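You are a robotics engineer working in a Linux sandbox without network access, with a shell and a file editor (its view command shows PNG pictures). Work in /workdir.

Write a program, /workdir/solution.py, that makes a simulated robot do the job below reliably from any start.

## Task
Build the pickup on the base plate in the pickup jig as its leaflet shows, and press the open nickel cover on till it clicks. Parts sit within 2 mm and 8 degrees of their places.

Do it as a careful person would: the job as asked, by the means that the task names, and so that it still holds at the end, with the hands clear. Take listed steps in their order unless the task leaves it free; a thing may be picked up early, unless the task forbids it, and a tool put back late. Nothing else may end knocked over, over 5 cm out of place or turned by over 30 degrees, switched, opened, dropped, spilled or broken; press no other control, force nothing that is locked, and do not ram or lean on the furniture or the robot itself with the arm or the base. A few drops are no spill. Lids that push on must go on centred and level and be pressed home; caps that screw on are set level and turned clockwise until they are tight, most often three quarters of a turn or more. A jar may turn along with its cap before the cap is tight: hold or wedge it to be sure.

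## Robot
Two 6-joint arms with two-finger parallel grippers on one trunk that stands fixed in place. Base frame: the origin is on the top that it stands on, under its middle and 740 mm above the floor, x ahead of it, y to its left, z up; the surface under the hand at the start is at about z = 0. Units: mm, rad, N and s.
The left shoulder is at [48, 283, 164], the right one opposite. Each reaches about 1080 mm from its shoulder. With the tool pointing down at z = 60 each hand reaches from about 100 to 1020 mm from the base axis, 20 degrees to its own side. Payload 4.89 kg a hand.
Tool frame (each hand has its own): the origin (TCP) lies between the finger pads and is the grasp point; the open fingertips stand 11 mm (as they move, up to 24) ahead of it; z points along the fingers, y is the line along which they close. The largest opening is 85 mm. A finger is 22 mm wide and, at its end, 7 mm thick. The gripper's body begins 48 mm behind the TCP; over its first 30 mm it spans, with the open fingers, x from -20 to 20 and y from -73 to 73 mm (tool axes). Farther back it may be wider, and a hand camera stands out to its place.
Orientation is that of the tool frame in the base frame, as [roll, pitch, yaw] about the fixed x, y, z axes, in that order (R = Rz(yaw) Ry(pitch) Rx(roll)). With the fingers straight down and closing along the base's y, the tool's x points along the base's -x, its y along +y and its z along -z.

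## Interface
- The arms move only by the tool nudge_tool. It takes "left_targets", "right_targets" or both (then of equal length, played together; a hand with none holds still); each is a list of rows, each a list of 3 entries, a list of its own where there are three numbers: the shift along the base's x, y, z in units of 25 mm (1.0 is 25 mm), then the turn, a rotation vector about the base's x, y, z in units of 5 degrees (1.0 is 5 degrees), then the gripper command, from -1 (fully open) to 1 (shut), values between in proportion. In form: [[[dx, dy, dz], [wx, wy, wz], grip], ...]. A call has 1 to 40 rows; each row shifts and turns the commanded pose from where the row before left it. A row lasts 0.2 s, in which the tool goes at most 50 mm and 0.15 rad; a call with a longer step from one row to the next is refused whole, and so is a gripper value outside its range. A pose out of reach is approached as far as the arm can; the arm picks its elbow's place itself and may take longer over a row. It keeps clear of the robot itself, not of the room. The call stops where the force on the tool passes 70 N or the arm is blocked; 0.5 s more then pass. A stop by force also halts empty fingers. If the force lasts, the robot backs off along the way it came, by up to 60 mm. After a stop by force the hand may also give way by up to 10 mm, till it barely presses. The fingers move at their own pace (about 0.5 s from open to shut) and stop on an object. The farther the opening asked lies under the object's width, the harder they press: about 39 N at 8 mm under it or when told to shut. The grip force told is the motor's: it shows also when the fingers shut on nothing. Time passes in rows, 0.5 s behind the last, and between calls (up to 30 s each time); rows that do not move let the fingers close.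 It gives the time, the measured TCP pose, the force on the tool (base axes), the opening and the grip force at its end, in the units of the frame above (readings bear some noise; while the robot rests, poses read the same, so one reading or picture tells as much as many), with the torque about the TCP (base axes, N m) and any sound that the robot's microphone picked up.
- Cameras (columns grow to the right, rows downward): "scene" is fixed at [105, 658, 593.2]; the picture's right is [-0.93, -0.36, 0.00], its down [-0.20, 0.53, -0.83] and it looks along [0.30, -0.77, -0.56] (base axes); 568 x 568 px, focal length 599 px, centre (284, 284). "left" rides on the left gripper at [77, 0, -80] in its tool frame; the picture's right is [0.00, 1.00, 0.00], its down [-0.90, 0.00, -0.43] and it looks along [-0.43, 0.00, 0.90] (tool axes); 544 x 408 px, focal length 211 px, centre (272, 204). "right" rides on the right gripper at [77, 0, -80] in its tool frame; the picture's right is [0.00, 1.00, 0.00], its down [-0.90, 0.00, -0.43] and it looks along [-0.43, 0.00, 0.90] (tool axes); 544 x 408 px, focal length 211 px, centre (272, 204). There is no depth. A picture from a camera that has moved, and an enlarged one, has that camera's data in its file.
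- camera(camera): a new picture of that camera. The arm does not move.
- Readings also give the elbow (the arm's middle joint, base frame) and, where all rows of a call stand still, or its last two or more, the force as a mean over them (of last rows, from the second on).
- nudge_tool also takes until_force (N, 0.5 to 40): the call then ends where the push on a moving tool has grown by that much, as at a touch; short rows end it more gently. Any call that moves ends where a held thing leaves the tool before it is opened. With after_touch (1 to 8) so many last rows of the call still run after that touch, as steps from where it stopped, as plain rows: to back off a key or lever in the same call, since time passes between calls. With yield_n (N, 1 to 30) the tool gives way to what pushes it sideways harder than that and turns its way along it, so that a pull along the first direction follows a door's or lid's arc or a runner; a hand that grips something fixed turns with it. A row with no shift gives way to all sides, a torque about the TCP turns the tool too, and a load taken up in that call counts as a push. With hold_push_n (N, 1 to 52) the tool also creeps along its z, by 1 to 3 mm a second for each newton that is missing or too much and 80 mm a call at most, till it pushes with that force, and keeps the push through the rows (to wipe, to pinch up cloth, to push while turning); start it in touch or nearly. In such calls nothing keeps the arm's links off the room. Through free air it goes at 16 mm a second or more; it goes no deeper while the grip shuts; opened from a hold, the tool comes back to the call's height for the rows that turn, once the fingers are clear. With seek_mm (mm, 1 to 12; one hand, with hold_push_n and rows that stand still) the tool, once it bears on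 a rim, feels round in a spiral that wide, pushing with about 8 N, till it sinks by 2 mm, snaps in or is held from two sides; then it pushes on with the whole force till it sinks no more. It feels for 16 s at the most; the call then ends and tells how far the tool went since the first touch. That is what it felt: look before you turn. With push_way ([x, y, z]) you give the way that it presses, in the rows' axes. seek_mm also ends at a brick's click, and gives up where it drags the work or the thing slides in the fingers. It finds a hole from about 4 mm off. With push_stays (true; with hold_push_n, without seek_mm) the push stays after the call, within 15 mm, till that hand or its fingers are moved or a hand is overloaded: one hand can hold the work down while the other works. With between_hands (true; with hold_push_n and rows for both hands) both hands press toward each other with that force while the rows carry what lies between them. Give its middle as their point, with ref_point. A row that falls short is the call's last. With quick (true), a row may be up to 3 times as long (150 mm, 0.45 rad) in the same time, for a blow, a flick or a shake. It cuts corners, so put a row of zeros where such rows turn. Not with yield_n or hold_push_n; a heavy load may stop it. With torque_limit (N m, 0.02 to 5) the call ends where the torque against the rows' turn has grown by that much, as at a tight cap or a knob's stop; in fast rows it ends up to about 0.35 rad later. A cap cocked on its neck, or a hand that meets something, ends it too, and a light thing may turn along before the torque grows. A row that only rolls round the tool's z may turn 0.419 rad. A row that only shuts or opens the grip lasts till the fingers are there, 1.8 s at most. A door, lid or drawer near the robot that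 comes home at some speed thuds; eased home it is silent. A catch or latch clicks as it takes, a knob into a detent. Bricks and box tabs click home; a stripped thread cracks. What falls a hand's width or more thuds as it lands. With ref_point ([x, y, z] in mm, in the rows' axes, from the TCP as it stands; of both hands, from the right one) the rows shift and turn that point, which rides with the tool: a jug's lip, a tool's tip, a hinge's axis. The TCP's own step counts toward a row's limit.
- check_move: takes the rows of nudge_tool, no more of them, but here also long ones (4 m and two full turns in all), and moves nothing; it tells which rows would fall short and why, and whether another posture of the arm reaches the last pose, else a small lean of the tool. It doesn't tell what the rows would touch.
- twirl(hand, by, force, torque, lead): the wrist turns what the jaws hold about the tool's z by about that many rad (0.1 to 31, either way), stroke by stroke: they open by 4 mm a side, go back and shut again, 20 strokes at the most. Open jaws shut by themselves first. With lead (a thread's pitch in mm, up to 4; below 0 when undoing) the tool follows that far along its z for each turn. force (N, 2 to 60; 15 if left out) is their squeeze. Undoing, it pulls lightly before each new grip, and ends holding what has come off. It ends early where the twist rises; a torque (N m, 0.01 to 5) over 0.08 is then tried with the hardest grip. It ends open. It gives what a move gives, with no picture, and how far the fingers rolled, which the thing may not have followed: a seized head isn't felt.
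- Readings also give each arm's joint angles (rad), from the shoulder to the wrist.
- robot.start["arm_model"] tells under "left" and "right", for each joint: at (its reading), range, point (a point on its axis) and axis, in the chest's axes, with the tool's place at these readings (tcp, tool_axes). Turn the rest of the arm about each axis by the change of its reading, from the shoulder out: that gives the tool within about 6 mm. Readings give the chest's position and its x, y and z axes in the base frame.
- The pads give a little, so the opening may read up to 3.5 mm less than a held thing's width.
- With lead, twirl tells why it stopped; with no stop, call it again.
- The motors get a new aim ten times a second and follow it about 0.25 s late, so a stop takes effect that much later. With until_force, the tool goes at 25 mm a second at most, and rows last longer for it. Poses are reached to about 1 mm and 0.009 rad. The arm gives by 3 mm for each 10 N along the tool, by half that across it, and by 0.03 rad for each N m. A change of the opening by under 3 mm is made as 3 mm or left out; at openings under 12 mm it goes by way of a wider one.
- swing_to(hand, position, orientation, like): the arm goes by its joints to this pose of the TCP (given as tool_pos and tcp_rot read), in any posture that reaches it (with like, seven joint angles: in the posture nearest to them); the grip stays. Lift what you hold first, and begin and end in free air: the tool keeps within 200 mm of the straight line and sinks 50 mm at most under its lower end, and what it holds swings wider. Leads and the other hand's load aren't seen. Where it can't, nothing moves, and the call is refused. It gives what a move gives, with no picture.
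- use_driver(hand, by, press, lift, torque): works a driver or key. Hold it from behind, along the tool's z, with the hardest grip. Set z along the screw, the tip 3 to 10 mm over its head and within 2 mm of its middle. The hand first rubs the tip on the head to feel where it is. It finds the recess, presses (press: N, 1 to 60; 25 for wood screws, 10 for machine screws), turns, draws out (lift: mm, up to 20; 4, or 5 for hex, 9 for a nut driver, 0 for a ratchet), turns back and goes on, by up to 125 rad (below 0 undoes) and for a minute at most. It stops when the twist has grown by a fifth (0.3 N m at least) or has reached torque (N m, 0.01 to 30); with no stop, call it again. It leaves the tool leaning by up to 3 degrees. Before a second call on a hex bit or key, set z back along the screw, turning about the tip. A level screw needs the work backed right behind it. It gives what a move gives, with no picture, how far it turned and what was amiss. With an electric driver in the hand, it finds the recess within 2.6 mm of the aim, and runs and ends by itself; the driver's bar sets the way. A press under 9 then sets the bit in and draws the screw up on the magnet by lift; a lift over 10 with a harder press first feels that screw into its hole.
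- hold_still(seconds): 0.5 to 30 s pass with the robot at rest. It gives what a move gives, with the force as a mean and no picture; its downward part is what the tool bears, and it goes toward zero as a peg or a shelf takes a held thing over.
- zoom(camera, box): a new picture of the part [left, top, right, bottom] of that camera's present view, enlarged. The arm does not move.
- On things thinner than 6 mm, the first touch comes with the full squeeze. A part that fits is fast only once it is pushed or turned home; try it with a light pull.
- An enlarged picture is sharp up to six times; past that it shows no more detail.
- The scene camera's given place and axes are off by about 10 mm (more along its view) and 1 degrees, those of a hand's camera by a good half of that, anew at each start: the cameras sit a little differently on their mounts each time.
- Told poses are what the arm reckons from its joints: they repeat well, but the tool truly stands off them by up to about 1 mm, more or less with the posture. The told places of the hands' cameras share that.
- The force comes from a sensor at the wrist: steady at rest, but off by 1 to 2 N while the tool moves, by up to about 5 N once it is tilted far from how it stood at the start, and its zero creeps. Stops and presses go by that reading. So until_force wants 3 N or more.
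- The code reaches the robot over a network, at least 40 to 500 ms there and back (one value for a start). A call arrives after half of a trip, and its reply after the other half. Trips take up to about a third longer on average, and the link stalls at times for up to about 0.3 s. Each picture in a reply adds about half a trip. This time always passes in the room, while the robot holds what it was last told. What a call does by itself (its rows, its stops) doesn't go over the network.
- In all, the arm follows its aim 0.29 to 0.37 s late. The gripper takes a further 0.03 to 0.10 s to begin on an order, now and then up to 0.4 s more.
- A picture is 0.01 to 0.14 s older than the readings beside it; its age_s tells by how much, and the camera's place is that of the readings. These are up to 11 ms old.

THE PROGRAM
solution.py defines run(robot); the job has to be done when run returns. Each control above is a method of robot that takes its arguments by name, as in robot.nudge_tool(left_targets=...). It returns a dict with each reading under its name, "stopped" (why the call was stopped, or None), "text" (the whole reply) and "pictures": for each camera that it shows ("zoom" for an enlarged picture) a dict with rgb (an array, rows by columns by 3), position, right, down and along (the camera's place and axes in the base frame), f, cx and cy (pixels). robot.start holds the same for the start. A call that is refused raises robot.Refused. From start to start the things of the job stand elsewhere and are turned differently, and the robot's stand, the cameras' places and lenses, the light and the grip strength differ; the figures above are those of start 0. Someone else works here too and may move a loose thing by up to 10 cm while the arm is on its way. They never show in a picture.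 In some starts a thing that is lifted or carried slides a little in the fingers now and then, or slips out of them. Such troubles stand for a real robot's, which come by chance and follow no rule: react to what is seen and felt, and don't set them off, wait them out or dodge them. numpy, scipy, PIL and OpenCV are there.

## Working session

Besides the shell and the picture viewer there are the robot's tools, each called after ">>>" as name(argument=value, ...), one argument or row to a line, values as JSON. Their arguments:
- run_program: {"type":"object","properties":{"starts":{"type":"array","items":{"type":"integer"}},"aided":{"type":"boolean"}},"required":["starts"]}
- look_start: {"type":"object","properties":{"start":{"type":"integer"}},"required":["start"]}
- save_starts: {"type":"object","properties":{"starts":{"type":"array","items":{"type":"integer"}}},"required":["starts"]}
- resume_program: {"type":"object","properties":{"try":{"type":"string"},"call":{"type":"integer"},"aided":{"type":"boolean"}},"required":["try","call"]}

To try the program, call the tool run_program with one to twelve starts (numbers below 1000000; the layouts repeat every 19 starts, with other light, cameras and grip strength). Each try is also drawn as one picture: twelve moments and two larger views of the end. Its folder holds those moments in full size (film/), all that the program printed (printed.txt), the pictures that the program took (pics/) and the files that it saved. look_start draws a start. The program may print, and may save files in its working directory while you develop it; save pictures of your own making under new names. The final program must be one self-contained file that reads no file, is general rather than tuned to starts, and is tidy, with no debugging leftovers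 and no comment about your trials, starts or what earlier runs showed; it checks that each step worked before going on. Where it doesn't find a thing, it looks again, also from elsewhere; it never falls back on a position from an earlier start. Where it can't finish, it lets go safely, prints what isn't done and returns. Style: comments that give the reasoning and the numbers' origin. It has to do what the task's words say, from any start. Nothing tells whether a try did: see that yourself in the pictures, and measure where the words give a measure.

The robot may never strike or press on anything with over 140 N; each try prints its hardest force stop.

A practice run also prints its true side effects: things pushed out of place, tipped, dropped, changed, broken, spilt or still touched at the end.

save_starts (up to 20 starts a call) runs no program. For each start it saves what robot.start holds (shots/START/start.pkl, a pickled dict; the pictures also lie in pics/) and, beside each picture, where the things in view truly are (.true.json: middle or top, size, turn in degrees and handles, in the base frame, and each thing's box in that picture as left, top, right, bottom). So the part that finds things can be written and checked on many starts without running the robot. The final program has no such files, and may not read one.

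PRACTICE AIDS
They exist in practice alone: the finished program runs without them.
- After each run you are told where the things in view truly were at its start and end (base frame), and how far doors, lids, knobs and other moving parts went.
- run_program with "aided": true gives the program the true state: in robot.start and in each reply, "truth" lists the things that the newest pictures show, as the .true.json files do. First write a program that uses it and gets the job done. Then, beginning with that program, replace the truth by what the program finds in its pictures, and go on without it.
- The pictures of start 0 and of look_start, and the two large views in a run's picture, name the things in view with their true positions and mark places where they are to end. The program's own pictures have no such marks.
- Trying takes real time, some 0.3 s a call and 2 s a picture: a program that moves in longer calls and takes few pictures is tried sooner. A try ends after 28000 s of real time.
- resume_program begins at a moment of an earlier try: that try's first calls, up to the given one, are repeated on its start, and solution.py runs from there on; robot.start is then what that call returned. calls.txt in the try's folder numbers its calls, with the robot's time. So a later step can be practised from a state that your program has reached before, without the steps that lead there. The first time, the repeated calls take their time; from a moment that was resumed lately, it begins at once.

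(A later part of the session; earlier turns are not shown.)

```bash
cd /workdir && cat dev/job.py
```

```text
# ---------------------------------------------------------------------------------------------------------------------
# The parts and their order

# height: of the part's frame over what it lies on. depth: how far under its top the fingertips go; on the 4 mm bars
# that is a little more than their height, because the tips' corners are rounded.
Size = namedtuple("Size", "half_width half_length height depth")
SIZES = {
    "magnet": Size(6.25, 31.0, 4.0, 4.4),
    "spacer": Size(4.0, 27.0, 4.0, 4.4),
    "black coil": Size(8.87, 34.0, 11.0, 8.8),
    "cream coil": Size(8.87, 34.0, 11.0, 8.8),
    "cover": Size(20.67, 36.5, 17.1, 12.0),
    "slug": Size(2.44, 2.44, 14.0, 5.0),
    "tumbled slug": Size(2.44, 7.0, 2.44, 5.4),
    "tipped magnet": Size(2.0, 31.0, 12.5, 8.0),
    "tipped spacer": Size(2.0, 27.0, 8.0, 7.0),
    "tipped coil": Size(5.5, 34.0, 17.7, 14.0),
    "tipped cover": Size(8.55, 36.5, 41.3, 18.0),
    "overturned coil": Size(8.87, 34.0, 11.0, 8.8),
    "overturned cover": Size(20.67, 36.5, 17.1, 12.0),
}
# What to look for when a part is not found upright.
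FALLEN = {
    "magnet": ("tipped magnet",),
    "spacer": ("tipped spacer",),
    "black coil": ("tipped coil", "overturned coil"),
    "cream coil": ("tipped coil", "overturned coil"),
    "cover": ("overturned cover", "tipped cover"),
    "slug": ("tumbled slug",),
}

# place: in the frame of the base plate, whose x points to the lead; for slugs in that of the cream coil.
# entry: how far over its place the part first can meet something (a pin's tip, a hole's rim, a coil's flange).
# hides: the steps that cannot be checked once this part is on.
Step = namedtuple("Step", "kind place entry hides")
MAGNET = Step("magnet", (0, 0, 4), 3, ())
SPACERS = tuple(Step("spacer", (u, 0, 4), 11, ()) for u in (-12.6, 12.6))
BLACK_COIL = Step("black coil", (9, 0, 15), 7, (MAGNET, *SPACERS))
CREAM_COIL = Step("cream coil", (-9, 0, 15), 7, SPACERS[:1])
SLUGS = tuple(Step("slug", (0, v, 3), 11, ()) for v in POLES.tolist())
COVER = Step("cover", (0, 0, 18.5), 17, SLUGS)
STEPS = (MAGNET, *SPACERS, BLACK_COIL, CREAM_COIL, *SLUGS, COVER)

PLATE_TOP = 26.0  # over the bench, with the plate in the jig
RACK_TOP = 14.0  # the rack on which magnet and spacers are laid out
TRAVEL = 95.0  # at this height of the TCP a held part clears the finished pickup (44 mm) by about 20 mm

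# Yaw, pitch and roll of the tool, then the TCP's distance beyond and back from the plate's middle. Turns about all
# three axes and two distances are what tells an error of the camera's place from one of its direction.
CALIBRATION_POSES = ((0, 0, 0, 0, 130), (0, 0, 0, 70, 55), (0, 0, 0, 0, 55), (0, -25, 0, 0, 60), (0, 0, 22, 20, 60),
                     (0, 0, -22, 20, 60), (-90, 0, 0, 20, 55), (90, 0, 0, 20, 55), (180, 0, 0, 20, 55))
# Each new survey of the bench looks from elsewhere, so that glare and shade move; the last two also reach further out.
SURVEY_SHIFTS = ((0, 0, 0), (-30, 50, 0), (-50, -50, 0), (-80, 120, 0), (-80, -120, 0))
# A fallen part may lie with an end, or a wide one with a side, on the jig's 12 mm board: up to 0.25 rad.
SLANTS = ((0, 0, 0), (0.12, 0, 0), (-0.12, 0, 0), (0.24, 0, 0), (-0.24, 0, 0))
ROLLS = ((0, 0.25, 0), (0, -0.25, 0))
# The chamfers catch a part from about 0.8 mm off. One that missed twice is aimed about that far to each side in turn.
AIMS = ((0, 0, 0), (0, 0, 0), (0.7, 0, 0), (-0.7, 0, 0), (0, 0.7, 0), (0, -0.7, 0))

# A part as found, with the picture from above; flat tells that it lies level on the bench or the rack.
Sighting = namedtuple("Sighting", "kind pose view flat")


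def turns_near(axes, span, step):
    return [about_z(a) @ axes for a in np.arange(-span, span + 0.01, step)]


def turns_of(kind, yaw=0.0, span=88, step=4):
    """The turns to search. Half a turn changes no part; a tumbled slug may also lean on something by about 45 deg."""
    if kind == "tumbled slug":
        leans = [about_z(yaw) @ turn([tilt, 0, 0]) for tilt in (-0.8, 0, 0.8)]
        return [axes for lean in leans for axes in turns_near(lean, span, 2 * step)]
    return [np.eye(3)] if kind == "slug" else turns_near(about_z(yaw), span, step)


def top_over_frame(kind, part):
    """A tumbled slug's frame lies in its middle; that of all else in its top."""
    return np.abs(part.axes[2, 1:]) @ [7, 2.44] if kind == "tumbled slug" else 0.0


class Grip:
    """A way to take a part.

    twist: the tool's yaw against the part; at 0 the fingers close on its ends, at 90 on its sides.
    offset: how far from the pads' middle, toward the camera, the part comes to lie.
    doubt: by how much the part's height may be off.
    usual: the part can be built in from this grip. After any other it is first set down in the open.
    """

    def __init__(self, kind, twist, pitch, offset, depth, doubt=0.0, usual=False):
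        self.kind, self.twist, self.pitch, self.offset = kind, twist, pitch, offset
        self.depth, self.doubt, self.usual = depth, doubt, usual
        self.width = 2 * (SIZES[kind].half_width if twist % 180 else SIZES[kind].half_length)
        self.opening = min(85, self.width + 9)

    def pose(self, part):
        """The tool's pose, reckoned from the lower corner of the 22 mm wide fingertips."""
        yaw = yaw_of(part.axes) + self.twist
        edge = 11 if self.pitch > 0 else -11
        corner = part.pos + tool_axes(yaw)[:, 0] * (edge - self.offset)
        corner[2] += top_over_frame(self.kind, part) - self.depth
        axes = tool_axes(yaw, self.pitch)
        return corner - axes @ [edge, 0, fingertip(self.width - 1)], axes

    def footprint(self, part):
        """The cells under the open fingers, with 2 mm to spare, in a map of 0.8 mm cells and 64 mm round the part."""
        u, v = np.meshgrid(np.arange(-13.0, 13.1, 0.5), np.arange(-1.0, 12.1, 0.5) + self.opening / 2)
        feet = np.vstack([np.c_[u.ravel() - self.offset, s * v.ravel()] for s in (-1, 1)])
        feet = feet @ tool_axes(yaw_of(part.axes) + self.twist)[:2, :2].T
        return tuple(np.round(feet / 0.8 + 80).astype(int).T)


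# ---------------------------------------------------------------------------------------------------------------------
# The job. A score is the share of a shape's edges that a picture bears out: about 0.7 or more where the thing is
# there, and 0.4 or less on a bare seat or bench. The thresholds lie between.

class Job:
    def __init__(self, robot):
        self.hands = [Hand(robot, side) for side in ("left", "right")]
        self.hand = None  # the one that works
        self.plate = self.coil = None  # the poses of the base plate and, once it is on, the cream coil
        self.held = None  # the held part's pose in the tool frame
        self.bench = self.wood = None  # the bench's height and colour
        self.last_seen = None  # where the hand last had, or expected, the part in work
        self.yard = None  # the spot and yaw at which fallen parts are turned over
        self.to_do, self.insertions = list(STEPS), Counter()
        self.tiles, self.guesses, self.surveys = [], {}, 0  # the pictures of the bench, and what they suggest

    # Setting up

    def set_up(self):
        """Picks the arm that has the jig nearest the middle of its reach (270 to 915 mm), and calibrates it."""
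        self.plate = self.find_jig()
        self.hand, idle = sorted(self.hands, key=lambda hand: abs(flat_distance(self.plate.pos, hand.base) - 580)
                                 + 40 * (hand.side == "right"))
        side = np.sign(idle.base[1])
        if not idle.move([-190, side * 850, 400], tool_axes(side * 90)):  # swung back, its elbow is out of the way too
            raise Stuck("the idle arm did not get out of the way")
        if not any(self.calibrate() and self.tie_to_fingers() for _ in range(3)):
            raise Stuck("the hand camera could not be calibrated")
        self.bench = self.plate.pos[2] - PLATE_TOP

    def find_jig(self):
        """Looks with both hands, from up to three places. The plate's red lead confirms the jig and tells its turn."""
        for x, y in ((330, 200), (400, 480), (450, 120)):
            seen = []
            for hand in self.hands:
                hand.move(hand.keep_off(np.array([x, np.sign(hand.base[1]) * y, 400]), 330), DOWN)
            for hand in self.hands:
                found = match([hand.picture()], "jig", [400, hand.pos[1], PLATE_TOP], [260, 480], turns_of("jig"), 2, 2)
                seen += [(guess, hand) for guess in found]
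            for guess, hand in sorted(seen, key=lambda item: -item[0].score):
                view = hand.look(guess.pos, 345)
                jig = match([view], "jig", guess.pos, 30, turns_near(guess.axes, 6, 2), 1.0)[0]
                for half_turn in (0, 180):
                    jig.axes = jig.axes @ about_z(half_turn)
                    # The lead leaves the plate at one corner, and covers about a quarter of this patch.
                    lead = colours(view, [jig.at(u, v, -5) for u in range(22, 36) for v in range(-66, -36, 2)])
                    if jig.score > 0.55 and np.mean(lead[:, 0] > 2 * lead[:, 1]) > 0.1:
                        return jig
        raise Stuck("the pickup jig was not found")

    def calibrate(self):
        """Finds the camera's mount and the plate's pose together, as those that explain views from all round."""
        hand = self.hand
        hand.open_to(85)
        hand.overlook(self.plate.pos, [*self.plate.pos[:2], 340])
        view = hand.look(self.plate.pos, 345)
        start = match([view], "jig", self.plate.pos, 45, turns_near(self.plate.axes, 4, 1), 1.0)[0]
        corners = outline(20.58, 36.38, 0.4, (2, 2, 0))
        # The unknowns: the mount's shift and turn (spread as the robot's description gives it), the plate's shift, yaw.
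        spread = np.array([5, 5, 5, 0.015, 0.015, 0.015, 20, 20, 5, 0.05])
        views, sightings, x = [], [], np.zeros(10)

        def plate(x):
            return start.pos + x[6:9], turn(UP * x[9]) @ start.axes

        def misses(x):
            shape = placed(corners, *plate(x))[:, :3]
            for view in views:
                view.set_mount(x[:6])
            pixels = [(view.project(shape) - sighting).ravel() for view, sighting in zip(views, sightings)]
            return np.r_[np.concatenate(pixels) / 3, x / spread]  # a coarse match is good to about 3 pixels

        def model(dx, view):
            view.set_mount((x + dx)[:6])
            pos, axes = plate(x + dx)
            return placed(plate_edges(axes.T @ (view.eye - pos)), pos, axes)

        # Each view's coarse match improves the estimate with which the next one is aimed.
        for yaw, pitch, roll, beyond, back in CALIBRATION_POSES:
            pos, axes = plate(x)
            tool = tool_axes(yaw, pitch, roll)
            station = pos + about_z(yaw) @ [beyond, 0, 0] - back * tool[:, 2]
            if abs(wrap(yaw - hand.heading(pos))) > 160 or not self.go(station, tool):  # the last joint ends at 165
                continue
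            view = hand.look(pos, 130)
            found = best(match([view], "plate", pos + UP * dz, 24, turns_near(axes, 2, 1), 0.4)[0]
                         for dz in range(-9, 10, 3))
            if found.score > 0.45:
                views.append(view)
                sightings.append(view.project(placed(corners, found.pos, found.axes)[:, :3]))
                x = least_squares(misses, x, loss="soft_l1", x_scale=spread).x
                hand.mount = x[:6]
        if len(views) < 6:
            return False
        dx, score = adjust(model, spread, views, (5, 3, 2, 2))
        hand.mount, self.plate = (x + dx)[:6], Pose(*plate(x + dx), score)
        return score > 0.55

    def tie_to_fingers(self):
        """The told tool pose is off by up to 1 mm, so the mount is shifted until the fingers show where they belong."""
        hand = self.hand
        self.travel(self.plate.pos + [20, 0, 0], DOWN)
        hand.open_to(20)
        axes = hand.axes @ np.diag([1.0, -1.0, -1.0])
        tips = Pose(hand.pos + hand.axes[:, 2] * fingertip(hand.width), axes)
        view = hand.look(tips.at(11, 0, 18), 80)
        seen = best(fit([view], "fingers", Pose(tips.at(x, y, 0), axes), [1, 1, 0, 0, 0, 0], (8, 5, 3))
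                    for x in np.arange(-3.6, 4, 1.2) for y in np.arange(-3.6, 4, 1.2))
        if seen.score < 0.4:
            return False
        hand.mount[:3] -= (seen.pos - tips.pos) @ hand.axes @ CAMERA_AXES
        self.plate.pos -= seen.pos - tips.pos
        return True

    # Moving about

    def go(self, pos, axes):
        return self.hand.reaches((pos, axes)) and self.hand.move(pos, axes)

    def rise(self):
        if self.hand.pos[2] < TRAVEL - 10:
            self.hand.move([*self.hand.aim[:2], TRAVEL], step=15)

    def travel(self, pos, axes):
        self.rise()
        return self.go(np.r_[pos[:2], TRAVEL], axes)

    def can_reach(self, pos, axes):
        return self.hand.reaches((np.r_[pos[:2], TRAVEL], axes), (pos, axes))

    def lower(self, pos, force=4.0, step=4.0):
        """Goes down until the tool touches (under 3 N the sensor is not sure), and tells how much height was left."""
        self.hand.move(pos, step=step, until_force=force)
        return self.hand.pos[2] - pos[2]

    # Finding parts

    def overlook(self, point, eye, span):
        """A picture of point from eye; but the hand stays short of the leaflet, which stands 210 mm beyond the jig."""
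        self.rise()
        self.hand.overlook(point, np.minimum(eye, [self.plate.pos[0] + 130, np.inf, np.inf]))
        return self.hand.look(point, span)

    def tile(self, point, share):
        """A picture of the bench round point. The hand goes that share of the way from the jig, and leans for more."""
        point = np.r_[point[:2], self.bench]
        return point, self.overlook(point, np.r_[(self.plate.pos + share * (point - self.plate.pos))[:2], 360], 345)

    def survey(self, shift=SURVEY_SHIFTS[0]):
        """Nine overlapping tiles round the jig."""
        self.tiles = [self.tile(self.plate.pos + [x, way * y, 0] + shift, 0.6)
                      for x, way in ((130, 1), (-20, -1), (-170, 1)) for y in (-240, 0, 240)]
        self.wood = np.median([view.rgb[::8, ::8] for _, view in self.tiles], axis=(0, 1, 2))
        self.guesses, self.surveys = {}, self.surveys + 1

    def on_paper(self, view, point, kind):
        """The leaflet draws the parts at about their true size; but there they have white round them, not wood."""
        ring = arc(point, SIZES[kind].half_length + 12, 36)[:, :3]
        return np.mean(blueness(colours(view, ring)) > 1.3 * blueness(self.wood)) > 0.5

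    def shiny(self, view, part, kind):
        """Whether the brighter part of a supposed slug is steel: lighter in blue than its surroundings, and grey."""
        length = SIZES[kind].half_length - 1
        seen = colours(view, [part.at(u, v, 0) for u in (-1, 0, 1) for v in np.linspace(-length, length, 7)])
        lit = seen[np.argsort(seen[:, 2])[-4]]
< truncated lines 280-477 >
        hand.move(pos + UP * (depth + 6), axes)
        if self.lower(pos - UP * grip.doubt, step=1.2) > max(1.3, depth - 5) + 2 * grip.doubt:
            return False
        # The squeeze grows by about 4 N for each mm asked under the width. Coils and cover get all of it; bars and
        # slugs about 14 N, since a hard squeeze on their few mm of face would flick them away if they slid.
        hand.open_to(grip.width - (4.5 if depth < 6 else 10))
        if hand.squeeze < 5:  # the gripper may be up to 0.5 s late
            hand.play([])
        if hand.squeeze < 5 or abs(hand.width - grip.width) > 2.5:
            raise Lost("the fingers did not close on the %s" % kind)
        # The closing fingers have centred the part between them and turned it square to them.
        axes = hand.axes.T @ about_z(yaw_of(hand.axes) - grip.twist)
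        self.held, hand.loaded = Pose((part.pos - hand.pos) @ hand.axes * [1, 0, 1], axes), True
        hand.move(hand.aim + UP * 8, step=3)
        return True

    def release(self, margin=8.0):
        """Opens by no more than margin, so that the fingers keep clear of what stands beside them, and lifts."""
        hand = self.hand
        self.held, hand.loaded = None, False
        hand.open_to(hand.width + margin)
        hand.move(hand.aim + UP * 20, step=5)

    def set_down(self, spot, axes, margin=8.0):
        """Lowers the held part over the spot until it or the fingers touch, and lets go."""
        lowest = max(-(axes @ [edge, 0, fingertip(self.hand.width)])[2] for edge in (-11, 11))
        pos = spot + UP * lowest
        self.travel(pos, axes)
        if self.lower(pos + UP * 20) < 1.5:
            self.lower(pos - UP * 2, 3.0, 0.8)
        self.release(margin)

    def park(self, pitch):
        """Sets the held part down in the open, from where it can be taken afresh."""
        for spot, yaw in self.free_spots(0)[:20]:
            axes = tool_axes(yaw, pitch)
            if self.can_reach(spot + UP * 20, axes):
                return self.set_down(spot, axes)
        raise Stuck("there is no free spot on the bench")

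    def turn_over(self, seen):
        """One move toward setting a fallen part upright: into the yard, or, if it lies there, over by a quarter turn.

        For that it is taken at a pitch of -65 and put at +21. Any steeper, the gripper's body would meet the bench;
        the 4 degrees that are missing the part settles by itself. The leaning hand needs a free lane of 170 mm.
        """
        kind, part = seen.kind, seen.pose
        across = 90 * (kind == "tumbled slug")  # a slug is stood on its end, other parts are rolled about their length
        if self.yard:
            spot, yaw = self.yard
            twist = yaw - yaw_of(part.axes)
            if seen.flat and flat_distance(part.pos, spot) < 30 and abs(wrap(twist - across, 180)) < 20:
                # The part is to stick out beyond the pads, so that it is what lands on the bench.
                offset, depth = (-9.3, 5.4) if across else (-14.0, SIZES[kind].height + 0.5)
                if self.grasp(Grip(kind, 90 * round(twist / 90), -65, offset, depth), part):
                    return self.set_down(spot, tool_axes(yaw, 21))
        self.survey()
        self.yard = next(((spot, yaw) for spot, yaw in self.free_spots(170)[:40]
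                          if self.can_reach(spot + UP * 18, tool_axes(yaw, -65))), None)
        if not self.yard:
            raise Stuck("there is no room on the bench to set the %s upright" % kind)
        spot, yaw = self.yard
        grip = self.take(seen, 0.0)
        self.set_down(spot, tool_axes(yaw + wrap(across + grip.twist, 180), grip.pitch), 4.0 if across else 8.0)

    # Building

    def seat(self, step):
        base = self.coil if step in SLUGS else self.plate
        return Pose(base.at(*step.place), base.axes)

    def sight(self):
        """A picture of the pickup, in which what takes the next part is measured anew.

        The plate has about 1 mm of play in the jig and the coils 0.4 mm on their pins, so each part can shift them.
        """
        view = self.hand.look(self.plate.at(0, 0, 8), 105)
        to_come = self.to_do[0 if self.held else 1:]  # with empty fingers the step in work may be on already
        if CREAM_COIL in to_come:
            shape = "plate" if BLACK_COIL in to_come else "plate's free half"
            self.plate = self.measure(shape, self.plate, 2.5, 0.5, view) or self.plate
        elif self.coil and to_come:
            self.coil = self.measure("cream coil", self.coil, 2.5, 0.5, view) or self.coil
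            black = to_come == [COVER] and self.measure("black coil", self.seat(BLACK_COIL), 2.5, 0.5, view)
            if black:  # the cover has to pass over both coils
                halfway = turn(turn_vector(black.axes @ self.coil.axes.T) / 2)
                self.plate = Pose((black.pos + self.coil.pos) / 2 - UP * BLACK_COIL.place[2], halfway @ self.coil.axes)
        return view

    def inspect(self):
        """Looks at the pickup with the fingers 30 mm beyond it, so that they do not hide it from the camera."""
        axes = tool_axes(wrap(yaw_of(self.plate.axes), 180))
        self.travel(self.plate.pos - 30 * axes[:, 0], axes)
        return self.sight()

    def seated(self, step, view, slack=0.0):
        """Whether the part shows in its place, well within the task's 2 mm and 8 degrees.

        The camera looks on at a slant, so a part that stands too high shows shifted as well.
        """
        target = self.seat(step)
        if step in SLUGS:  # an empty hole has much the same outline, but the colour of the bobbin
            part = self.measure("slug top", target, 2.5, 0.5, view)
            if not part or flat_distance(part.pos, target.pos) > 1.4 + slack:
                return False
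            top = colour(view, arc(part.pos, 0.8, 8)[:, :3])
            bobbin = colour(view, [target.at(u, v, -3) for u in (-5.5, 5.5) for v in (-2, 0, 2)])
            return blueness(top) > 1.13 * blueness(bobbin)
        # Magnet and spacers lie loose. Coils and cover cannot be off by much, but may have shifted the plate with them.
        limit = 1.4 if step in (MAGNET, *SPACERS) else 3.0 if step == COVER else 2.0
        least = 0.75 if step == COVER else 0.6  # the plate and the coils alone bear out half of the cover's edges
        part = self.measure(step.kind, target, max(2.5, limit + 0.5), least, view)
        return bool(part and flat_distance(part.pos, target.pos) < limit + slack
                    and abs(wrap(yaw_of(part.axes) - yaw_of(target.axes))) < 3)

    def check_hold(self, kind):
        """Measures the part in the fingers. False where it has slid or turned too far to be built in from this grip."""
        hand, small = self.hand, kind == "slug"
        part = Pose(hand.pos + hand.axes @ self.held.pos, hand.axes @ self.held.axes)
        view = hand.look(part.at(0, 0, -5 * small), 40 if small else 105)
        shape = "held slug" if small else kind
        # The search is wide, lest a part that has slid by a rim's width be matched by the wrong edge.
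        found = match([view], shape, part.pos, 8, [part.axes], 0.15 if small else 0.3)[0]
        seen = fit([view], shape, found, [1, 1, 0.1, 0, 0, 0] if small else [1, 1, 0.2, 0.01, 0.01, 0.02], (4, 3, 2))
        # A spacer's ends are hidden by the pads, which centre it anyway. They also hide much of a slug.
        inner = Pose((seen.pos - hand.pos) @ hand.axes * [1, kind != "spacer", 1], hand.axes.T @ seen.axes)
        if found.score < (0.35 if small else 0.5) or abs(inner.pos[0] - self.held.pos[0]) > 1.5:
            return False
        self.held = inner
        return True

    def tool_for(self, step):
        """The tool's pose with the held part in its seat, and the camera on the robot's side where it can be."""
        target = self.seat(step)
        twist = 0 if step in SLUGS else yaw_of(DOWN @ self.held.axes)
        ahead = self.hand.heading(target.pos) if step == MAGNET else 0
        axes = tool_axes(ahead + wrap(yaw_of(target.axes) - twist - ahead, 180))
        return target.pos - axes @ self.held.pos, axes

    def line_up(self, step):
        """Brings the part's lower end over its seat.

        Shifts come in steps of about 1 mm; the rest is made up by tilting, whose steps move that end by 0.3 mm.
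        """
        hand, height = self.hand, SIZES[step.kind].height
        tip = self.held.at(0, 0, -height)
        aim = self.seat(step).at(0, 0, -height) + AIMS[self.insertions[step] % len(AIMS)]
        self.insertions[step] += 1
        for _ in range(3):
            miss = (aim - hand.pos - hand.axes @ tip) * [1, 1, 0]
            if np.linalg.norm(miss) < 0.25:
                break
            if np.linalg.norm(miss) > 0.7:
                hand.move(hand.aim + 0.7 * miss)
            else:
                hand.move(hand.aim, turn(np.cross(miss, UP) / max(tip[2], 30)) @ hand.aim_axes)

    def insert(self, kind, z):
        """Lowers the part with a light push, and tells whether it went in rather than landing on a pin or a rim."""
        xy = self.hand.aim[:2]
        if kind == "slug":  # 3.6 mm into its hole the fingertips are about to meet the coil; it slides home from there
            return self.lower([*xy, z + 7.4], 5, 0.6) < 1.4
        # Aiming 2.5 mm too low makes up for the arm's give. A part that missed is left at least 7 mm high.
        left = self.lower([*xy, z - 2.5], 8 if "coil" in kind else 6, 0.7) - 2.5
        return left < (5.0 if kind == "cover" else 2.8)

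    def put(self, step):
        """Builds the held part in and lets go. False, still holding it, where that cannot be done from this grip."""
        hand = self.hand
        pos, axes = self.tool_for(step)
        beyond = 60 if step == MAGNET else 30  # that far past its seat, the held part does not hide it
        self.travel(pos - beyond * axes[:, 0], axes)
        if not self.check_hold(step.kind):
            return False
        if step.hides:
            view = self.sight()
            disturbed = [other for other in step.hides if not self.seated(other, view, 0.3)]
            if disturbed:
                self.to_do[:0] = disturbed
                return False
        for _ in range(4):
            # Part and seat are measured from one pose close to the last, so that the errors of both cancel.
            pos, axes = self.tool_for(step)
            hand.move(pos - beyond * axes[:, 0] + UP * (step.entry + 16), axes, step=15)
            if not self.check_hold(step.kind):
                return False
            self.sight()
            pos, axes = self.tool_for(step)
            hand.move(pos + UP * (step.entry + 8), axes, step=15)
            hand.move(pos + UP * (step.entry + 2), step=3)
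            self.line_up(step)
            if self.insert(step.kind, pos[2]):
                self.release(5.5 if step.kind == "spacer" else 8.0)  # the jig's walls stand close to a spacer's ends
                return True
            hand.move([*hand.aim[:2], pos[2] + step.entry + 16], step=5)
        return False

    def attempt(self, step):
        """Finds the step's part and brings it one move further: upright, into the open, or into its seat."""
        seen = self.find(step.kind)
        # Near the pads' edge a slug shows to the camera, and the fingers that hold a spacer stay clear of the pins.
        offset = {"slug": 6.0, "spacer": np.copysign(10.0, (self.plate.axes @ step.place)[0])}.get(step.kind, 0.0)
        try:
            if seen.kind != step.kind:
                self.turn_over(seen)
            else:
                grip = self.take(seen, offset)
                if not (grip.usual and self.put(step)):
                    self.park(grip.pitch)
        except Lost:
            self.release()
        self.last_seen = self.hand.pos

    def assemble(self):
        """Works through the steps in the leaflet's order. One is done only when a picture shows its part in place."""
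        attempts = Counter()
        while self.to_do:
            step = self.to_do[0]
            attempts[step] += 1
            if attempts[step] > 16:  # setting an overturned part upright and building it in takes four
                raise Stuck("the %s could not be put in its place" % step.kind)
            self.attempt(step)
            view = self.inspect()
            while self.to_do and attempts[self.to_do[0]] and self.seated(self.to_do[0], view):
                self.last_seen = None
                if self.to_do.pop(0) == CREAM_COIL:
                    # With the large parts gone from the bench, a new survey shows the slugs that they hid.
                    self.coil, self.tiles = self.seat(CREAM_COIL), []

    def press(self, cover, force):
        """Presses the cover down with a fingertip on either side of its rim, and tells whether the latch was heard.

        A push fit takes up to 24 N, more than the friction of the pads passes on, so it is not pressed in the grip.
        Under that load the fingers give sideways by some mm. So they stand at 30 degrees across the 5 mm wide rim,
        which lets them neither slip off nor drop into the opening.
        """
        hand = self.hand
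        hand.open_to(42)  # 3 mm clear of the slugs, which stand as high as the rim
        touch, ahead = cover.pos + UP * fingertip(hand.width), hand.heading(cover.pos)
        hand.move(touch + UP * 8, tool_axes(ahead + wrap(yaw_of(cover.axes) + 60 - ahead, 180)), step=8)
        self.lower(touch - UP * 19, force, 0.7)  # the arm gives by 3 mm for each 10 N, so the aim lies well under it
        clicked = "snap" in hand.heard or "click" in hand.heard
        for _ in range(2):  # the robot may end the first move as the load leaves the fingers
            hand.move([*hand.aim[:2], touch[2] + 15], step=4)
        return clicked

    def build(self):
        self.set_up()
        for force in (32, 40, 40, 40):
            self.assemble()
            cover = self.measure("cover", self.seat(COVER), 3.5, 0.75, self.inspect())
            if not cover:
                self.to_do = [COVER]
            elif self.press(cover, force):
                return
        raise Stuck("the cover did not click")

    def stand_clear(self):
        """Sets down whatever is still held, and lifts the hand off the work."""
        if self.held:
            try:
                self.park(0)
            except (Lost, Stuck):
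                self.hand.loaded = False
                self.lower([*self.hand.aim[:2], self.bench + 25], 3.0)
                self.release()
        if self.hand:
            self.hand.move([*self.hand.aim[:2], max(self.hand.aim[2], 220)], step=15)


def run(robot):
    job = Job(robot)
    try:
        job.build()
    except (Stuck, robot.Refused) as reason:
        undone = [step.kind for step in job.to_do] + ["the cover's click"]
        print("Stopped: %s. Not done: %s." % (reason, ", ".join(undone)))
    job.stand_clear()
```

```bash
cd /workdir && sed -n 278,480p dev/job.py
```

```text
        seen = colours(view, [part.at(u, v, 0) for u in (-1, 0, 1) for v in np.linspace(-length, length, 7)])
        lit = seen[np.argsort(seen[:, 2])[-4]]
        around = np.percentile(colours(view, arc(part.pos, 10, 24)[:, :3])[:, 2], 30)
        return lit[2] > 1.1 * around and blueness(lit) > 1.2 * blueness(self.wood)

    def candidates(self, kind, tiles, reach):
        """Where the tiles may show such a part, the likeliest first, each with the place from which it was seen."""
        small = "slug" in kind
        half = np.minimum([125, 175] if small else [110, 150], reach)  # a tile shows 260 x 345 mm
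        found = []
        for point, view in tiles:
            centre = point + UP * SIZES[kind].height
            if small:
                seen = [match([view], kind, spot, SIZES[kind].half_length, turns_of(kind), 0.5)[0]
                        for spot in glints(view, centre, half) if not self.on_paper(view, spot, kind)]
                seen = [part for part in seen if part.score > 0.45 and self.shiny(view, part, kind)]
            else:
                seen = [part for floor in (0, RACK_TOP, 30)  # on the bench, on the rack or board, on the pickup
                        for part in match([view], kind, centre + UP * floor, half, turns_of(kind), 1.0, 3)]
                seen = [part for part in seen if part.score > 0.6 and not self.on_paper(view, part.pos, kind)]
            found += [(part, view.eye) for part in seen]
        distinct = []
        for part, eye in sorted(found, key=lambda item: -item[0].score):
            if all(flat_distance(part.pos, other.pos) > (6 if small else 14) for other, _ in distinct):
                distinct.append((part, eye))
        return distinct[:(24 if small else 6) if len(tiles) > 1 else 4]

    def confirm(self, kind, guess, eye):
        """Looks at a candidate from above and from 100 mm aside, which also gives its height. None if it is false."""
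        small = "slug" in kind
        aside = about_z(60 + 30 * (self.surveys % 3)) @ np.r_[guess.pos[:2] - self.hand.base, 0]
        aside *= np.copysign(100, aside @ (self.plate.pos - guess.pos)) / np.linalg.norm(aside)
        above = np.r_[guess.pos[:2], 260]
        views = [self.overlook(guess.pos, above + shift, 110 if small else 170) for shift in (0, aside)]
        turns = turns_of(kind, yaw_of(guess.axes), 16 if small else 4, 2)
        if not small:
            leans = SLANTS + (ROLLS if SIZES[kind].half_width > 8 else ())
            turns = [axes @ turn(lean) for axes in turns for lean in leans]
        # The part lies on the line of sight on which it was first seen, at most as high as on top of the pickup.
        heights = self.bench + SIZES[kind].height + np.arange(0, 43, 2 if small else 3.5)
        ray, cell = (guess.pos - eye) / (guess.pos - eye)[2], 0.35 if small else 0.6
        found = best(match(views, kind, eye + ray * (z - eye[2]), 7, turns, cell)[0] for z in heights)
        turning = {"slug": [0, 0, 0], "tumbled slug": [0.3, 0, 0.2]}.get(kind, [0.1, 0.1, 0.05])
        part = fit(views, kind, triangulate(views, kind, found), [1, 1, 2] + turning)
        clear = part.score > 0.62 or found.score > 0.9  # a soft lens lowers the fit's score, but hardly the match's
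        if not clear or not self.looks_like(kind, part, views) or self.built_in(kind, part):
            return None
        # Where it rests on the bench or the rack, their known height is surer than that from two views.
        level = np.eye(3) if kind == "slug" else about_z(yaw_of(part.axes))
        for floor in (0, RACK_TOP) if kind in ("magnet", "spacer") else (0,):
            top = self.bench + floor + SIZES[kind].height
            if abs(part.pos[2] - top) < 3 and part.axes[2, 2] > 0.98:
                part = fit(views[:1], kind, Pose([*part.pos[:2], top], level), [1, 1, 0, 0, 0, turning[2]], (3, 2))
                return Sighting(kind, part, views[0], True)
        return Sighting(kind, part, views[0], False)

    def looks_like(self, kind, part, views):
        """Tells the part from other things of much the same outline."""
        def paint(offsets):
            return colour(views[0], [part.at(u, v + w, 0) for v in POLES for u, w in offsets])

        middle = paint([(-1, -1), (-1, 1), (1, -1), (1, 1)])
        if "slug" in kind:
            return self.shiny(views[0], part, kind)
        if kind in ("cover", "overturned cover"):
            other = "overturned cover" if kind == "cover" else "cover"
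            return part.score > fit(views, other, part, [0.3, 0.3, 0.5, 0, 0, 0], (3, 2)).score
        if kind == "tipped cover":  # a plain rectangle, which stray edges bear out more easily than other shapes
            return part.score > 0.75
        if kind == "overturned coil":  # its underside shows no poles, which are half of an upright coil's edges
            return match(views, "cream coil", part.pos, 1, [part.axes], 0.3)[0].score < 0.68
        if kind == "tipped coil":  # the copper winding
            return middle[0] > 1.45 * middle[1]
        if "coil" in kind:  # dark holes in a cream flange, or bright screws in a black one
            return (middle.sum() < 0.75 * paint([(-5.5, 0), (5.5, 0)]).sum()) == (kind == "cream coil")
        if "spacer" in kind:  # maple is lighter than the bench
            return middle.sum() > 0.9 * self.wood.sum()
        return blueness(middle) > 1.25 * blueness(self.wood)  # the magnet is grey

    def built_in(self, kind, part):
        """Whether this is a part that already sits in the pickup. The reaches are under half a step to a neighbour."""
        small = "slug" in kind
        reach = [3, 3, 10] if small else [7.5, 7.5, 3.5]
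        done = [step for step in STEPS if step not in self.to_do and (step in SLUGS) == small]
        return any(np.linalg.norm((part.pos - self.seat(step).pos) / reach) < 1 for step in done)

    def searches(self):
        """Where to look, in turn: tiles, how far round their middles, and by kind their candidates not yet tried."""
        if self.last_seen is not None:  # close by first, so that the work goes on with a part just set down
            tile = self.tile(self.last_seen, 0.9)
            yield [tile], 40, {}
            yield [tile], np.inf, {}
        yield self.tiles, np.inf, self.guesses
        for shift in SURVEY_SHIFTS:
            self.survey(shift)
            yield self.tiles, np.inf, self.guesses

    def find(self, kind):
        """A part of that kind, upright or fallen. Each search tries its clear candidates before the doubtful ones."""
        for tiles, reach, guesses in self.searches():
            for least, lie in product((0.7, 0.0), (kind, *FALLEN[kind])):
                if lie not in guesses:
                    guesses[lie] = self.candidates(lie, tiles, reach)
                while guesses[lie] and guesses[lie][0][0].score > least:
                    seen = self.confirm(lie, *guesses[lie].pop(0))
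                    if seen:
                        return seen
        raise Stuck("no %s was found" % kind)

    def measure(self, kind, part, half, least, view=None):
        """The part's pose from close by, at its known height; None unless it scores least within half mm of part."""
        small, round_ = "slug" in kind, kind in ("slug", "slug top")
        view = view or self.hand.look(part.pos, 45 if small else 105)
        turns = [part.axes] if round_ else turns_near(part.axes, 4, 1)
        found = match([view], kind, part.pos, half, turns, 0.15 if small else 0.3)[0]
        if found.score < least:
            return None
        return fit([view], kind, found, [1, 1, 0, 0, 0, 0 if round_ else 0.03], (4, 3, 2))

    def free_spots(self, length):
        """Spots and yaws on the bench, the roomiest first, with a free lane of that length beyond them."""
        if not self.tiles:
            self.survey()
        centre = np.r_[self.plate.pos[:2], self.bench]
        busy = True
        for point, view in self.tiles:  # things have strong edges, the bench's grain has not
            grid, flat, shown = flatten(view, centre, (220, 320), 2.0)
            here = shown & (np.abs(grid - point)[..., :2] < [90, 140]).all(-1)
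            busy = np.where(here, np.linalg.norm(directions(flat, 0.33), axis=2) > 0.5, busy)
        busy = ndimage.binary_opening(busy, np.ones((2, 2)))
        busy[[0, -1]] = busy[:, [0, -1]] = True
        room = 2.0 * ndimage.distance_transform_edt(~busy)
        spots = []
        for spot in grid[::5, ::5].reshape(-1, 3):
            if not 340 < flat_distance(spot, self.hand.base) < 780:  # well within reach, even for a leaning tool
                continue
            for swing in range(-60, 61, 15) if length else [0]:
                yaw = self.hand.heading(spot) + swing
                lane = spot + np.outer(np.linspace(0, length, 9), about_z(yaw)[:, 0])
                cells = np.clip(np.round((lane - grid[0, 0])[:, :2] / 2).astype(int), 0, np.array(room.shape) - 1)
                if lane[:, 0].max() < centre[0] + 120:  # short of the leaflet
                    # 60 mm is room enough for the fingers round any part; beyond that, near and straight is better.
                    merit = min(room[tuple(cells.T)].min(), 60) - flat_distance(spot, centre) / 100 - abs(swing) / 30
                    spots.append((merit, spot, yaw))
        return [(spot, yaw) for _, spot, yaw in sorted(spots, key=lambda item: -item[0])]

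    # Taking parts and setting them down

    def grips(self, seen, offset):
        """The grips within the arm's range, each with a cost: the plain one is cheapest, leaning ones reach further."""
        kind, part = seen.kind, seen.pose
        depth = 2 * top_over_frame(kind, part) + 0.5 if kind == "tumbled slug" else SIZES[kind].depth
        doubt = 0.0 if seen.flat else 2.0
        costs = {}
        for twist in range(-180, 180, 15 if kind == "slug" else 90):
            # In the pickup the fingers have room beside the magnet, but only at the ends of the other long parts.
            usual = seen.flat and (kind == "slug" or (twist % 180 == 90) == (kind in ("magnet", "tumbled slug")))
            grips = [Grip(kind, twist, 0, offset * usual, depth, doubt, usual)]
            grips += [Grip(kind, twist, pitch, 7 * np.sign(pitch), depth, doubt) for pitch in (-12, -24, -36, 12, 22)]
            if twist % 180 == 0 and kind != "slug":  # with the pads' very edge, for a part that lies against a wall
                edge = 9.7 if kind == "tumbled slug" else 12.5
                grips += [Grip(kind, twist, 0, s * edge, depth, doubt, usual and s * offset > 0) for s in (-1, 1)]
            for grip in grips:
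                pos, axes = grip.pose(part)
                wrist = flat_distance(pos - 240 * axes[:, 2], self.hand.base)
                if abs(wrap(yaw_of(axes) - self.hand.heading(pos))) < 155 and 255 < wrist < 930:
                    overhang = max(0, (pos + 100 * axes[:, 0] - self.plate.pos)[0] - 200)  # the camera at the leaflet
                    slant = abs(part.axes[2, 0 if twist % 180 else 1])  # one finger would meet the part too high
                    costs[grip] = (0.4 * (not grip.usual) + abs(grip.pitch) / 150 + abs(grip.offset - offset) / 50
                                   + abs(yaw_of(axes)) / 3000 + overhang / 50 + 2 * slant)
        return costs

    def take(self, seen, offset):
        """Takes the part with the cheapest grip, counting the edges that show where the fingers would go as a cost."""
        part, costs = seen.pose, self.grips(seen, offset)
        _, flat, _ = flatten(seen.view, part.pos - UP * 0.3 * SIZES[seen.kind].height, 64, 0.8)
        clutter, blocked = np.linalg.norm(directions(flat, 0.3), axis=2), 0
        while costs and blocked < 12:
            grip = min(costs, key=lambda grip: costs[grip] + clutter[grip.footprint(part)].mean())
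            del costs[grip]
            if self.can_reach(*grip.pose(part)):
                if self.grasp(grip, part):
                    return grip
                clutter[grip.footprint(part)] += 0.6
                blocked += 1
        raise Lost("the fingers found no room round the %s" % seen.kind)

    def grasp(self, grip, part):
        """Measures the part twice more on the way down, and lifts it. False where the fingers land on something."""
        hand, kind, depth = self.hand, grip.kind, grip.depth
        self.travel(*grip.pose(part))
        hand.open_to(grip.opening)
        part = self.measure(kind, part, 3.5, 0.6)
        if part:
            if self.lower(grip.pose(part)[0] + UP * (depth + 9)) > 2:
                return False
            part = self.measure(kind, part, 4.0, 0.5)
        if not part:
            raise Lost("the %s is no longer there" % kind)
        pos, axes = grip.pose(part)
        hand.move(pos + UP * (depth + 6), axes)
        if self.lower(pos - UP * grip.doubt, step=1.2) > max(1.3, depth - 5) + 2 * grip.doubt:
            return False
```

```bash
cd /workdir && cat dev/log.py dev/lg.sh dev/sm.py dev/off.py dev/pv.py; ls runs/049_start138 | head; wc -l runs/049_start138/log.txt
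```

```text
# ---------------- dev logger (not part of the final program) ----------------
import pickle, functools, time, traceback
np.set_printoptions(precision=2, suppress=True, linewidth=220)
EV = []; ST = dict(n=0, depth=0, quiet=0, t=0, truth=None)
def _s(x):
    if isinstance(x, Pose):
        return 'P(%.2f %.2f %.2f y%.1f t%.1f s%.2f)' % (*x.pos, yaw_of(x.axes), np.degrees(np.arccos(min(1, abs(x.axes[2, 2])))), x.score)
    if isinstance(x, Step): return '%s%s' % (x.kind, x.place[:2])
    if isinstance(x, dict): return ''
    if isinstance(x, Grip): return 'G(%d,%d,%.0f)' % (x.twist, x.pitch, x.offset)
    if isinstance(x, View): return 'V%d' % x.n
    if isinstance(x, np.ndarray) and x.shape == (3, 3): return 'R(y%.1f t%.1f)' % (yaw_of(x), np.degrees(np.arccos(min(1, abs(x[2, 2])))))
    if isinstance(x, (list, tuple, np.ndarray)): return '[' + ' '.join(_s(a) for a in list(x)[:8]) + ']'
    if isinstance(x, (float, np.floating)): return '%.2f' % x
    if hasattr(x, '__dict__'): return type(x).__name__
    return str(x)
LINES = ['   0 begin']
def say(*a): LINES.append('%4d %s%s' % (ST['n'], ' ' * ST['depth'], ' '.join(map(str, a))))
class Spy:
    def __init__(s, r): s.r = r; s.start = r.start; s.Refused = r.Refused
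    def __getattr__(s, k):
        def f(**kw):
            j = ST.get('job')
            if j and j.hand and j.wood is not None:
                P = lambda p: p and (p.pos.tolist(), p.axes.tolist())
                EV.append(('state', ST['n'], dict(side=j.hand.side, mount=j.hand.mount.tolist(), plate=P(j.plate), coil=P(j.coil), held=P(j.held), todo=[STEPS.index(t) for t in j.to_do],
                           wood=j.wood.tolist(), grip=j.hand.grip, last=None if j.last_seen is None else j.last_seen.tolist(), lens=j.hand.lens['f'])))
            ST['n'] += 1; r = getattr(s.r, k)(**kw); ST['t'] = r.get('time', ST['t'])
            if r.get('heard') or (r.get('stopped') and 'until_force' not in kw) or 'left the tool' in str(r.get('stopped')): say('!!', r.get('heard'), r.get('stopped'))
            if k == 'check_move' and 'fall short' in r['text']: say('!!', r['text'][:200])
            if r.get('truth'): EV.append(('truth', ST['n'], r['truth']))
            return r
        return f
_vi = View.__init__
def _init(s, picture, mount=np.zeros(6)):
    _vi(s, picture, mount); s.n = ST['n']; h = ST['job'].hand
    EV.append(('view', s.n, dict({k: v for k, v in picture.items() if k != 'rgb'}, mount=np.array(mount), tool=h and (h.pos, h.axes, h.width))))
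View.__init__ = _init
def wrapm(cls, name, pre=False, quiet=False, state=False):
    f = getattr(cls, name)
    def g(s, *a, **k):
        if pre: say('>', name, _s(a), 't=%d' % ST['t'])
        ST['depth'] += 1; ST['quiet'] += quiet
        try: r = f(s, *a, **k)
        except Exception as e:
            if pre: say('X', name, repr(e))
            raise
        finally: ST['depth'] -= 1; ST['quiet'] -= quiet
        h = s if cls is Hand else s.hand
        if not ST['quiet'] and (not pre or r is not None):
            say(name, '' if pre else _s(a), '->', _s(r), *(['at', _s(h.pos), 'F', _s(h.force), 'w', h.width, 'q', h.squeeze, 'STOP' * bool(h.stopped)] if state else []))
        return r
    setattr(cls, name, g)
for n, o in dict(attempt='p', take='p', put='p', calibrate='q', find_jig='q', survey='pq', candidates='q', confirm='q', lower='s', insert='', press='p', check_hold='', seated='',
                 set_down='p', turn_over='p', free_spots='q', park='p', grasp='p', line_up='s', tie_to_fingers='q', let_go='p', inspect='p', release='p').items():
    if hasattr(Job, n): wrapm(Job, n, 'p' in o, 'q' in o, 's' in o)
wrapm(Hand, 'open_to', state=True)
_hr = Hand.read
def _read(s, reply): _hr(s, reply); s.force = np.array(reply[s.side + '_wrist_force'])
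Hand.read = _read
_match, _fit = match, fit
def match(views, kind, centre, *a, **k):
    r = _match(views, kind, centre, *a, **k)
    ST['best'] = max(ST.get('best', 0), r[0].score)
    if not ST['quiet']: ST['m'] = 'match %s d%s s%.2f' % (kind, _s(r[0].pos - centre), r[0].score); say(ST['m'])
    return r
def fit(views, kind, pose, *a, **k):
    r = _fit(views, kind, pose, *a, **k); EV.append(('fit', [v.n for v in views], kind, r.pos, r.axes, r.score))
    if not ST['quiet']:
        if LINES[-1].endswith(ST.get('m', '#')): LINES[-1] += ' fit ' + _s(r)
        else: say('fit', kind, _s(r))
    return r
_cf = Job.confirm
def _confirm(s, *a):
    ST['best'] = 0; k = len(EV); r = _cf(s, *a); f = [e for e in EV[k:] if e[0] == 'fit' and len(e[1]) == 2][0]
    EV[k:] = [e for e in EV[k:] if e[0] != 'fit'] + [f, ('confirm', f[1], a[0], a[1].pos, a[1].axes, a[2], bool(r))]
    LINES[-1] += ' m%.2f ' % ST['best'] + _s(Pose(*f[3:])); return r
Job.confirm = _confirm
_tf = Job.tie_to_fingers
def _tie(s):
    p = s.plate.pos.copy(); k = len(EV); r = _tf(s); F = sorted((e for e in EV[k:] if e[0] == 'fit'), key=lambda e: -e[5])
    EV[k:] = [e for e in EV[k:] if e[0] != 'fit'] + F[:1]; LINES[-1] += ' d%s s%.2f' % (_s(s.plate.pos - p), F[0][5]); return r
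Job.tie_to_fingers = _tie
_cal = Job.calibrate
def _calib(s):
    r = _cal(s); LINES[-1] += ' s%.2f' % s.plate.score; return r
Job.calibrate = _calib
_ji = Job.__init__
def _jinit(s, robot): _ji(s, robot); ST['job'] = s
Job.__init__ = _jinit
_run = run
def run(robot):
    import builtins, io, contextlib
    out = io.StringIO()
    try:
        with contextlib.redirect_stdout(out): _run(Spy(robot))
    except Exception: out.write(traceback.format_exc())
    j = ST['job']; say('END t=%d' % ST['t'], out.getvalue(), 'mount', j.hand and j.hand.mount * [1, 1, 1, 1e3, 1e3, 1e3], _s(j.plate))
    open('log.txt', 'w').write('\n'.join(LINES) + '\n'); pickle.dump(EV, open('ev.pkl', 'wb'))
    print(out.getvalue()[-1500:], 'calls', ST['n'], 't', ST['t'], 'retries', sum(' X ' in l for l in LINES))
#!/bin/sh
# lg.sh run from to [grep -v pattern]
awk -v a=$2 -v b=$3 '$1>=a && $1<=b' /workdir/runs/$1/log.txt | sed 's/  */ /g; s/candidates \[\([a-z ]*\) \[.*\] -> /cand \1 /; s/ \[[-0-9. ]*\]\] *\[P/ P/g; s/ t0\.0//g; s/-> None at/@/; s/\(\.[0-9]\)[0-9]\([] ]\)/\1\2/g' | grep -v "> inspect\|> release\|inspect ->\|grasp -> True\|take -> True\|> take\|put -> True\|check_hold.*True${4:+\\|$4}" | cut -c1-${W:-190}
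# sm.py runprefix : one-line-per-event summary of irregularities
import sys,glob,re
for d in sorted(glob.glob('/workdir/runs/%s*'%sys.argv[1]),key=lambda d:int(d.split('start')[1])):
    try: L=open(d+'/log.txt').read().split('\n')
    except: print(d,'no log'); continue
    out=[]; last=None; step=''
    for l in L:
        m=re.match(r' *(\d+) +(.*)',l)
        if not m: continue
        n,t=m[1],m[2]
        if t.startswith('> attempt'):
            step=t[11:t.index(')')+1].replace(' ','').replace('.0','').replace('(0,0)','').replace('(0,','(')
            continue
        ev=None
        if t.startswith('X ') and not t.startswith(('X take Lost(\'the fingers did','X take Lost(\'the part','X take Lost(\'the %s'%'x','X turn_over','X park','X attempt')): ev=t.replace('Lost(','').replace('the ','')[:50]
        elif t.startswith('> park'): ev='park'
        elif t.startswith('> turn_over'): ev='turn '+re.sub(r'(\.\d)\d',r'\1',t[14:].split(' s0')[0].split(' s1')[0])
        elif t.startswith('grasp -> False'): ev='blocked'
        elif t.startswith(('press','insert','check_hold','seated','calibrate','tie_to')) and '-> False' in t: ev=t.split(' ')[0]+'F'+('('+t.split('[')[1].split(' V')[0]+')' if t.startswith('seated') and t.split('[')[1].split('(')[0].replace(' ','') not in step else '')
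        elif t.startswith('!!') and 'snap' not in t and 'fall short' not in t and 'left the tool' not in t: ev=t[:70]
        elif t.startswith('END'): ev=t[:t.index('mount')] if 'mount' in t else t; step=''
        if ev:
            out.append((' || %s:'%step if step!=last else '')+' %s %s;'%(n,ev)); last=step
    print(d.split('/')[-1]+':',''.join(out)[:int(sys.argv[2]) if len(sys.argv)>2 else 900])
# offline helpers
import pickle,glob,sys,time,json
exec(open('/workdir/dev/core.py').read()); exec(open('/workdir/dev/vis.py').read())
np.set_printoptions(precision=2,suppress=True,linewidth=200)
def sheet(ims,nc,out='/workdir/pics/a.png',sc=1):
    h=max(i.shape[0] for i in ims);w=max(i.shape[1] for i in ims); W=np.zeros((h*((len(ims)+nc-1)//nc),w*nc,3),np.uint8)
    for k,i in enumerate(ims): W[h*(k//nc):h*(k//nc)+i.shape[0],w*(k%nc):w*(k%nc)+i.shape[1]]=i
    cv2.imwrite(out,cv2.resize(W,None,fx=sc,fy=sc,interpolation=cv2.INTER_AREA)[...,::-1])
def draw(v,E,sc=1,text='',im=None,col=(0,255,255)):
    im=cv2.resize(v.rgb,None,fx=sc,fy=sc,interpolation=cv2.INTER_CUBIC).copy() if im is None else im
    if E is not None:
      for u in v.project(E[:,:3]): cv2.circle(im,tuple(np.round(np.clip(((u+.5)*sc-.5),-999,9999)*8).astype(int)),7,col,-1,cv2.LINE_AA,3)
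    cv2.putText(im,text,(4,16),0,.55,(0,255,0),1,cv2.LINE_AA); return im
def load(pat='runs/01[45]*/log.pkl'):
    M=pickle.load(open('/workdir/dev/mounts.pkl','rb'))
    for d in sorted(glob.glob(pat)):
        D=pickle.load(open(d,'rb')); D['m']=M[d][:6]; D['zb']=M[d][8]; D['s']=int(d.split('start')[1].split('/')[0]); yield D
NAMES={'magnet':'bar magnet','spacer':'maple spacer','black coil':'black screw coil','cream coil':'cream slug coil','cover':'open nickel cover','slug':'pole slug'}
def truth(D,k):
    S=[]
    for t in D['truth']:
        if t['name']==NAMES[k] and all(np.linalg.norm(np.subtract(t['centre'],q['centre']))>5 for q in S): S.append(t)
    return S
def show(v,kind,p,sc=1,text='',im=None,col=(0,255,255)): return draw(v,placed(EDGES[kind](p.axes.T@(v.eye-p.pos)),p.pos,p.axes),sc,text,im,col)
class Run:
    def __init__(s,d):
        s.d='/workdir/runs/'+d; s.ev=pickle.load(open(s.d+'/ev.pkl','rb')); s.meta={e[1]:e[2] for e in s.ev if e[0]=='view'}
        s.log=open(s.d+'/log.txt').read().split('\n')
    def view(s,n):
        f=sorted((f for f in glob.glob(s.d+'/pics/*.png') if '/000_' not in f),key=lambda f:int(f.split('/')[-1].split('_')[0]))[sorted(s.meta).index(n)-len(s.meta)]; m=s.meta[n]
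        v=View(dict(m,rgb=cv2.imread(f)[...,::-1].copy()),m['mount']); v.tool=m['tool']; v.n=n; return v
    def pic(s,n,marks=True):
        v=s.view(n); im=draw(v,None,1,'%s:%d'%(s.d.split('/')[-1],n))
        for e in s.ev:
            if marks and e[0]=='fit' and n in e[1] and e[2] in EDGES: show(v,e[2],Pose(e[3],e[4]),1,'',im)
        return im
# pv.py ncols scale run:n,n,n ...   (prefix '-' on run for no marks)
import sys
exec(open('/workdir/dev/off.py').read())
ims=[]
for a in sys.argv[3:]:
    d,ns=a.split(':'); R=Run(d.lstrip('-')); ims+=[R.pic(int(n),d[0]!='-') for n in ns.split(',')]
sheet(ims,int(sys.argv[1]),sc=float(sys.argv[2]))
calls.txt
ev.pkl
film
film.png
log.txt
pics
printed.txt
solution.py
506 runs/049_start138/log.txt
```

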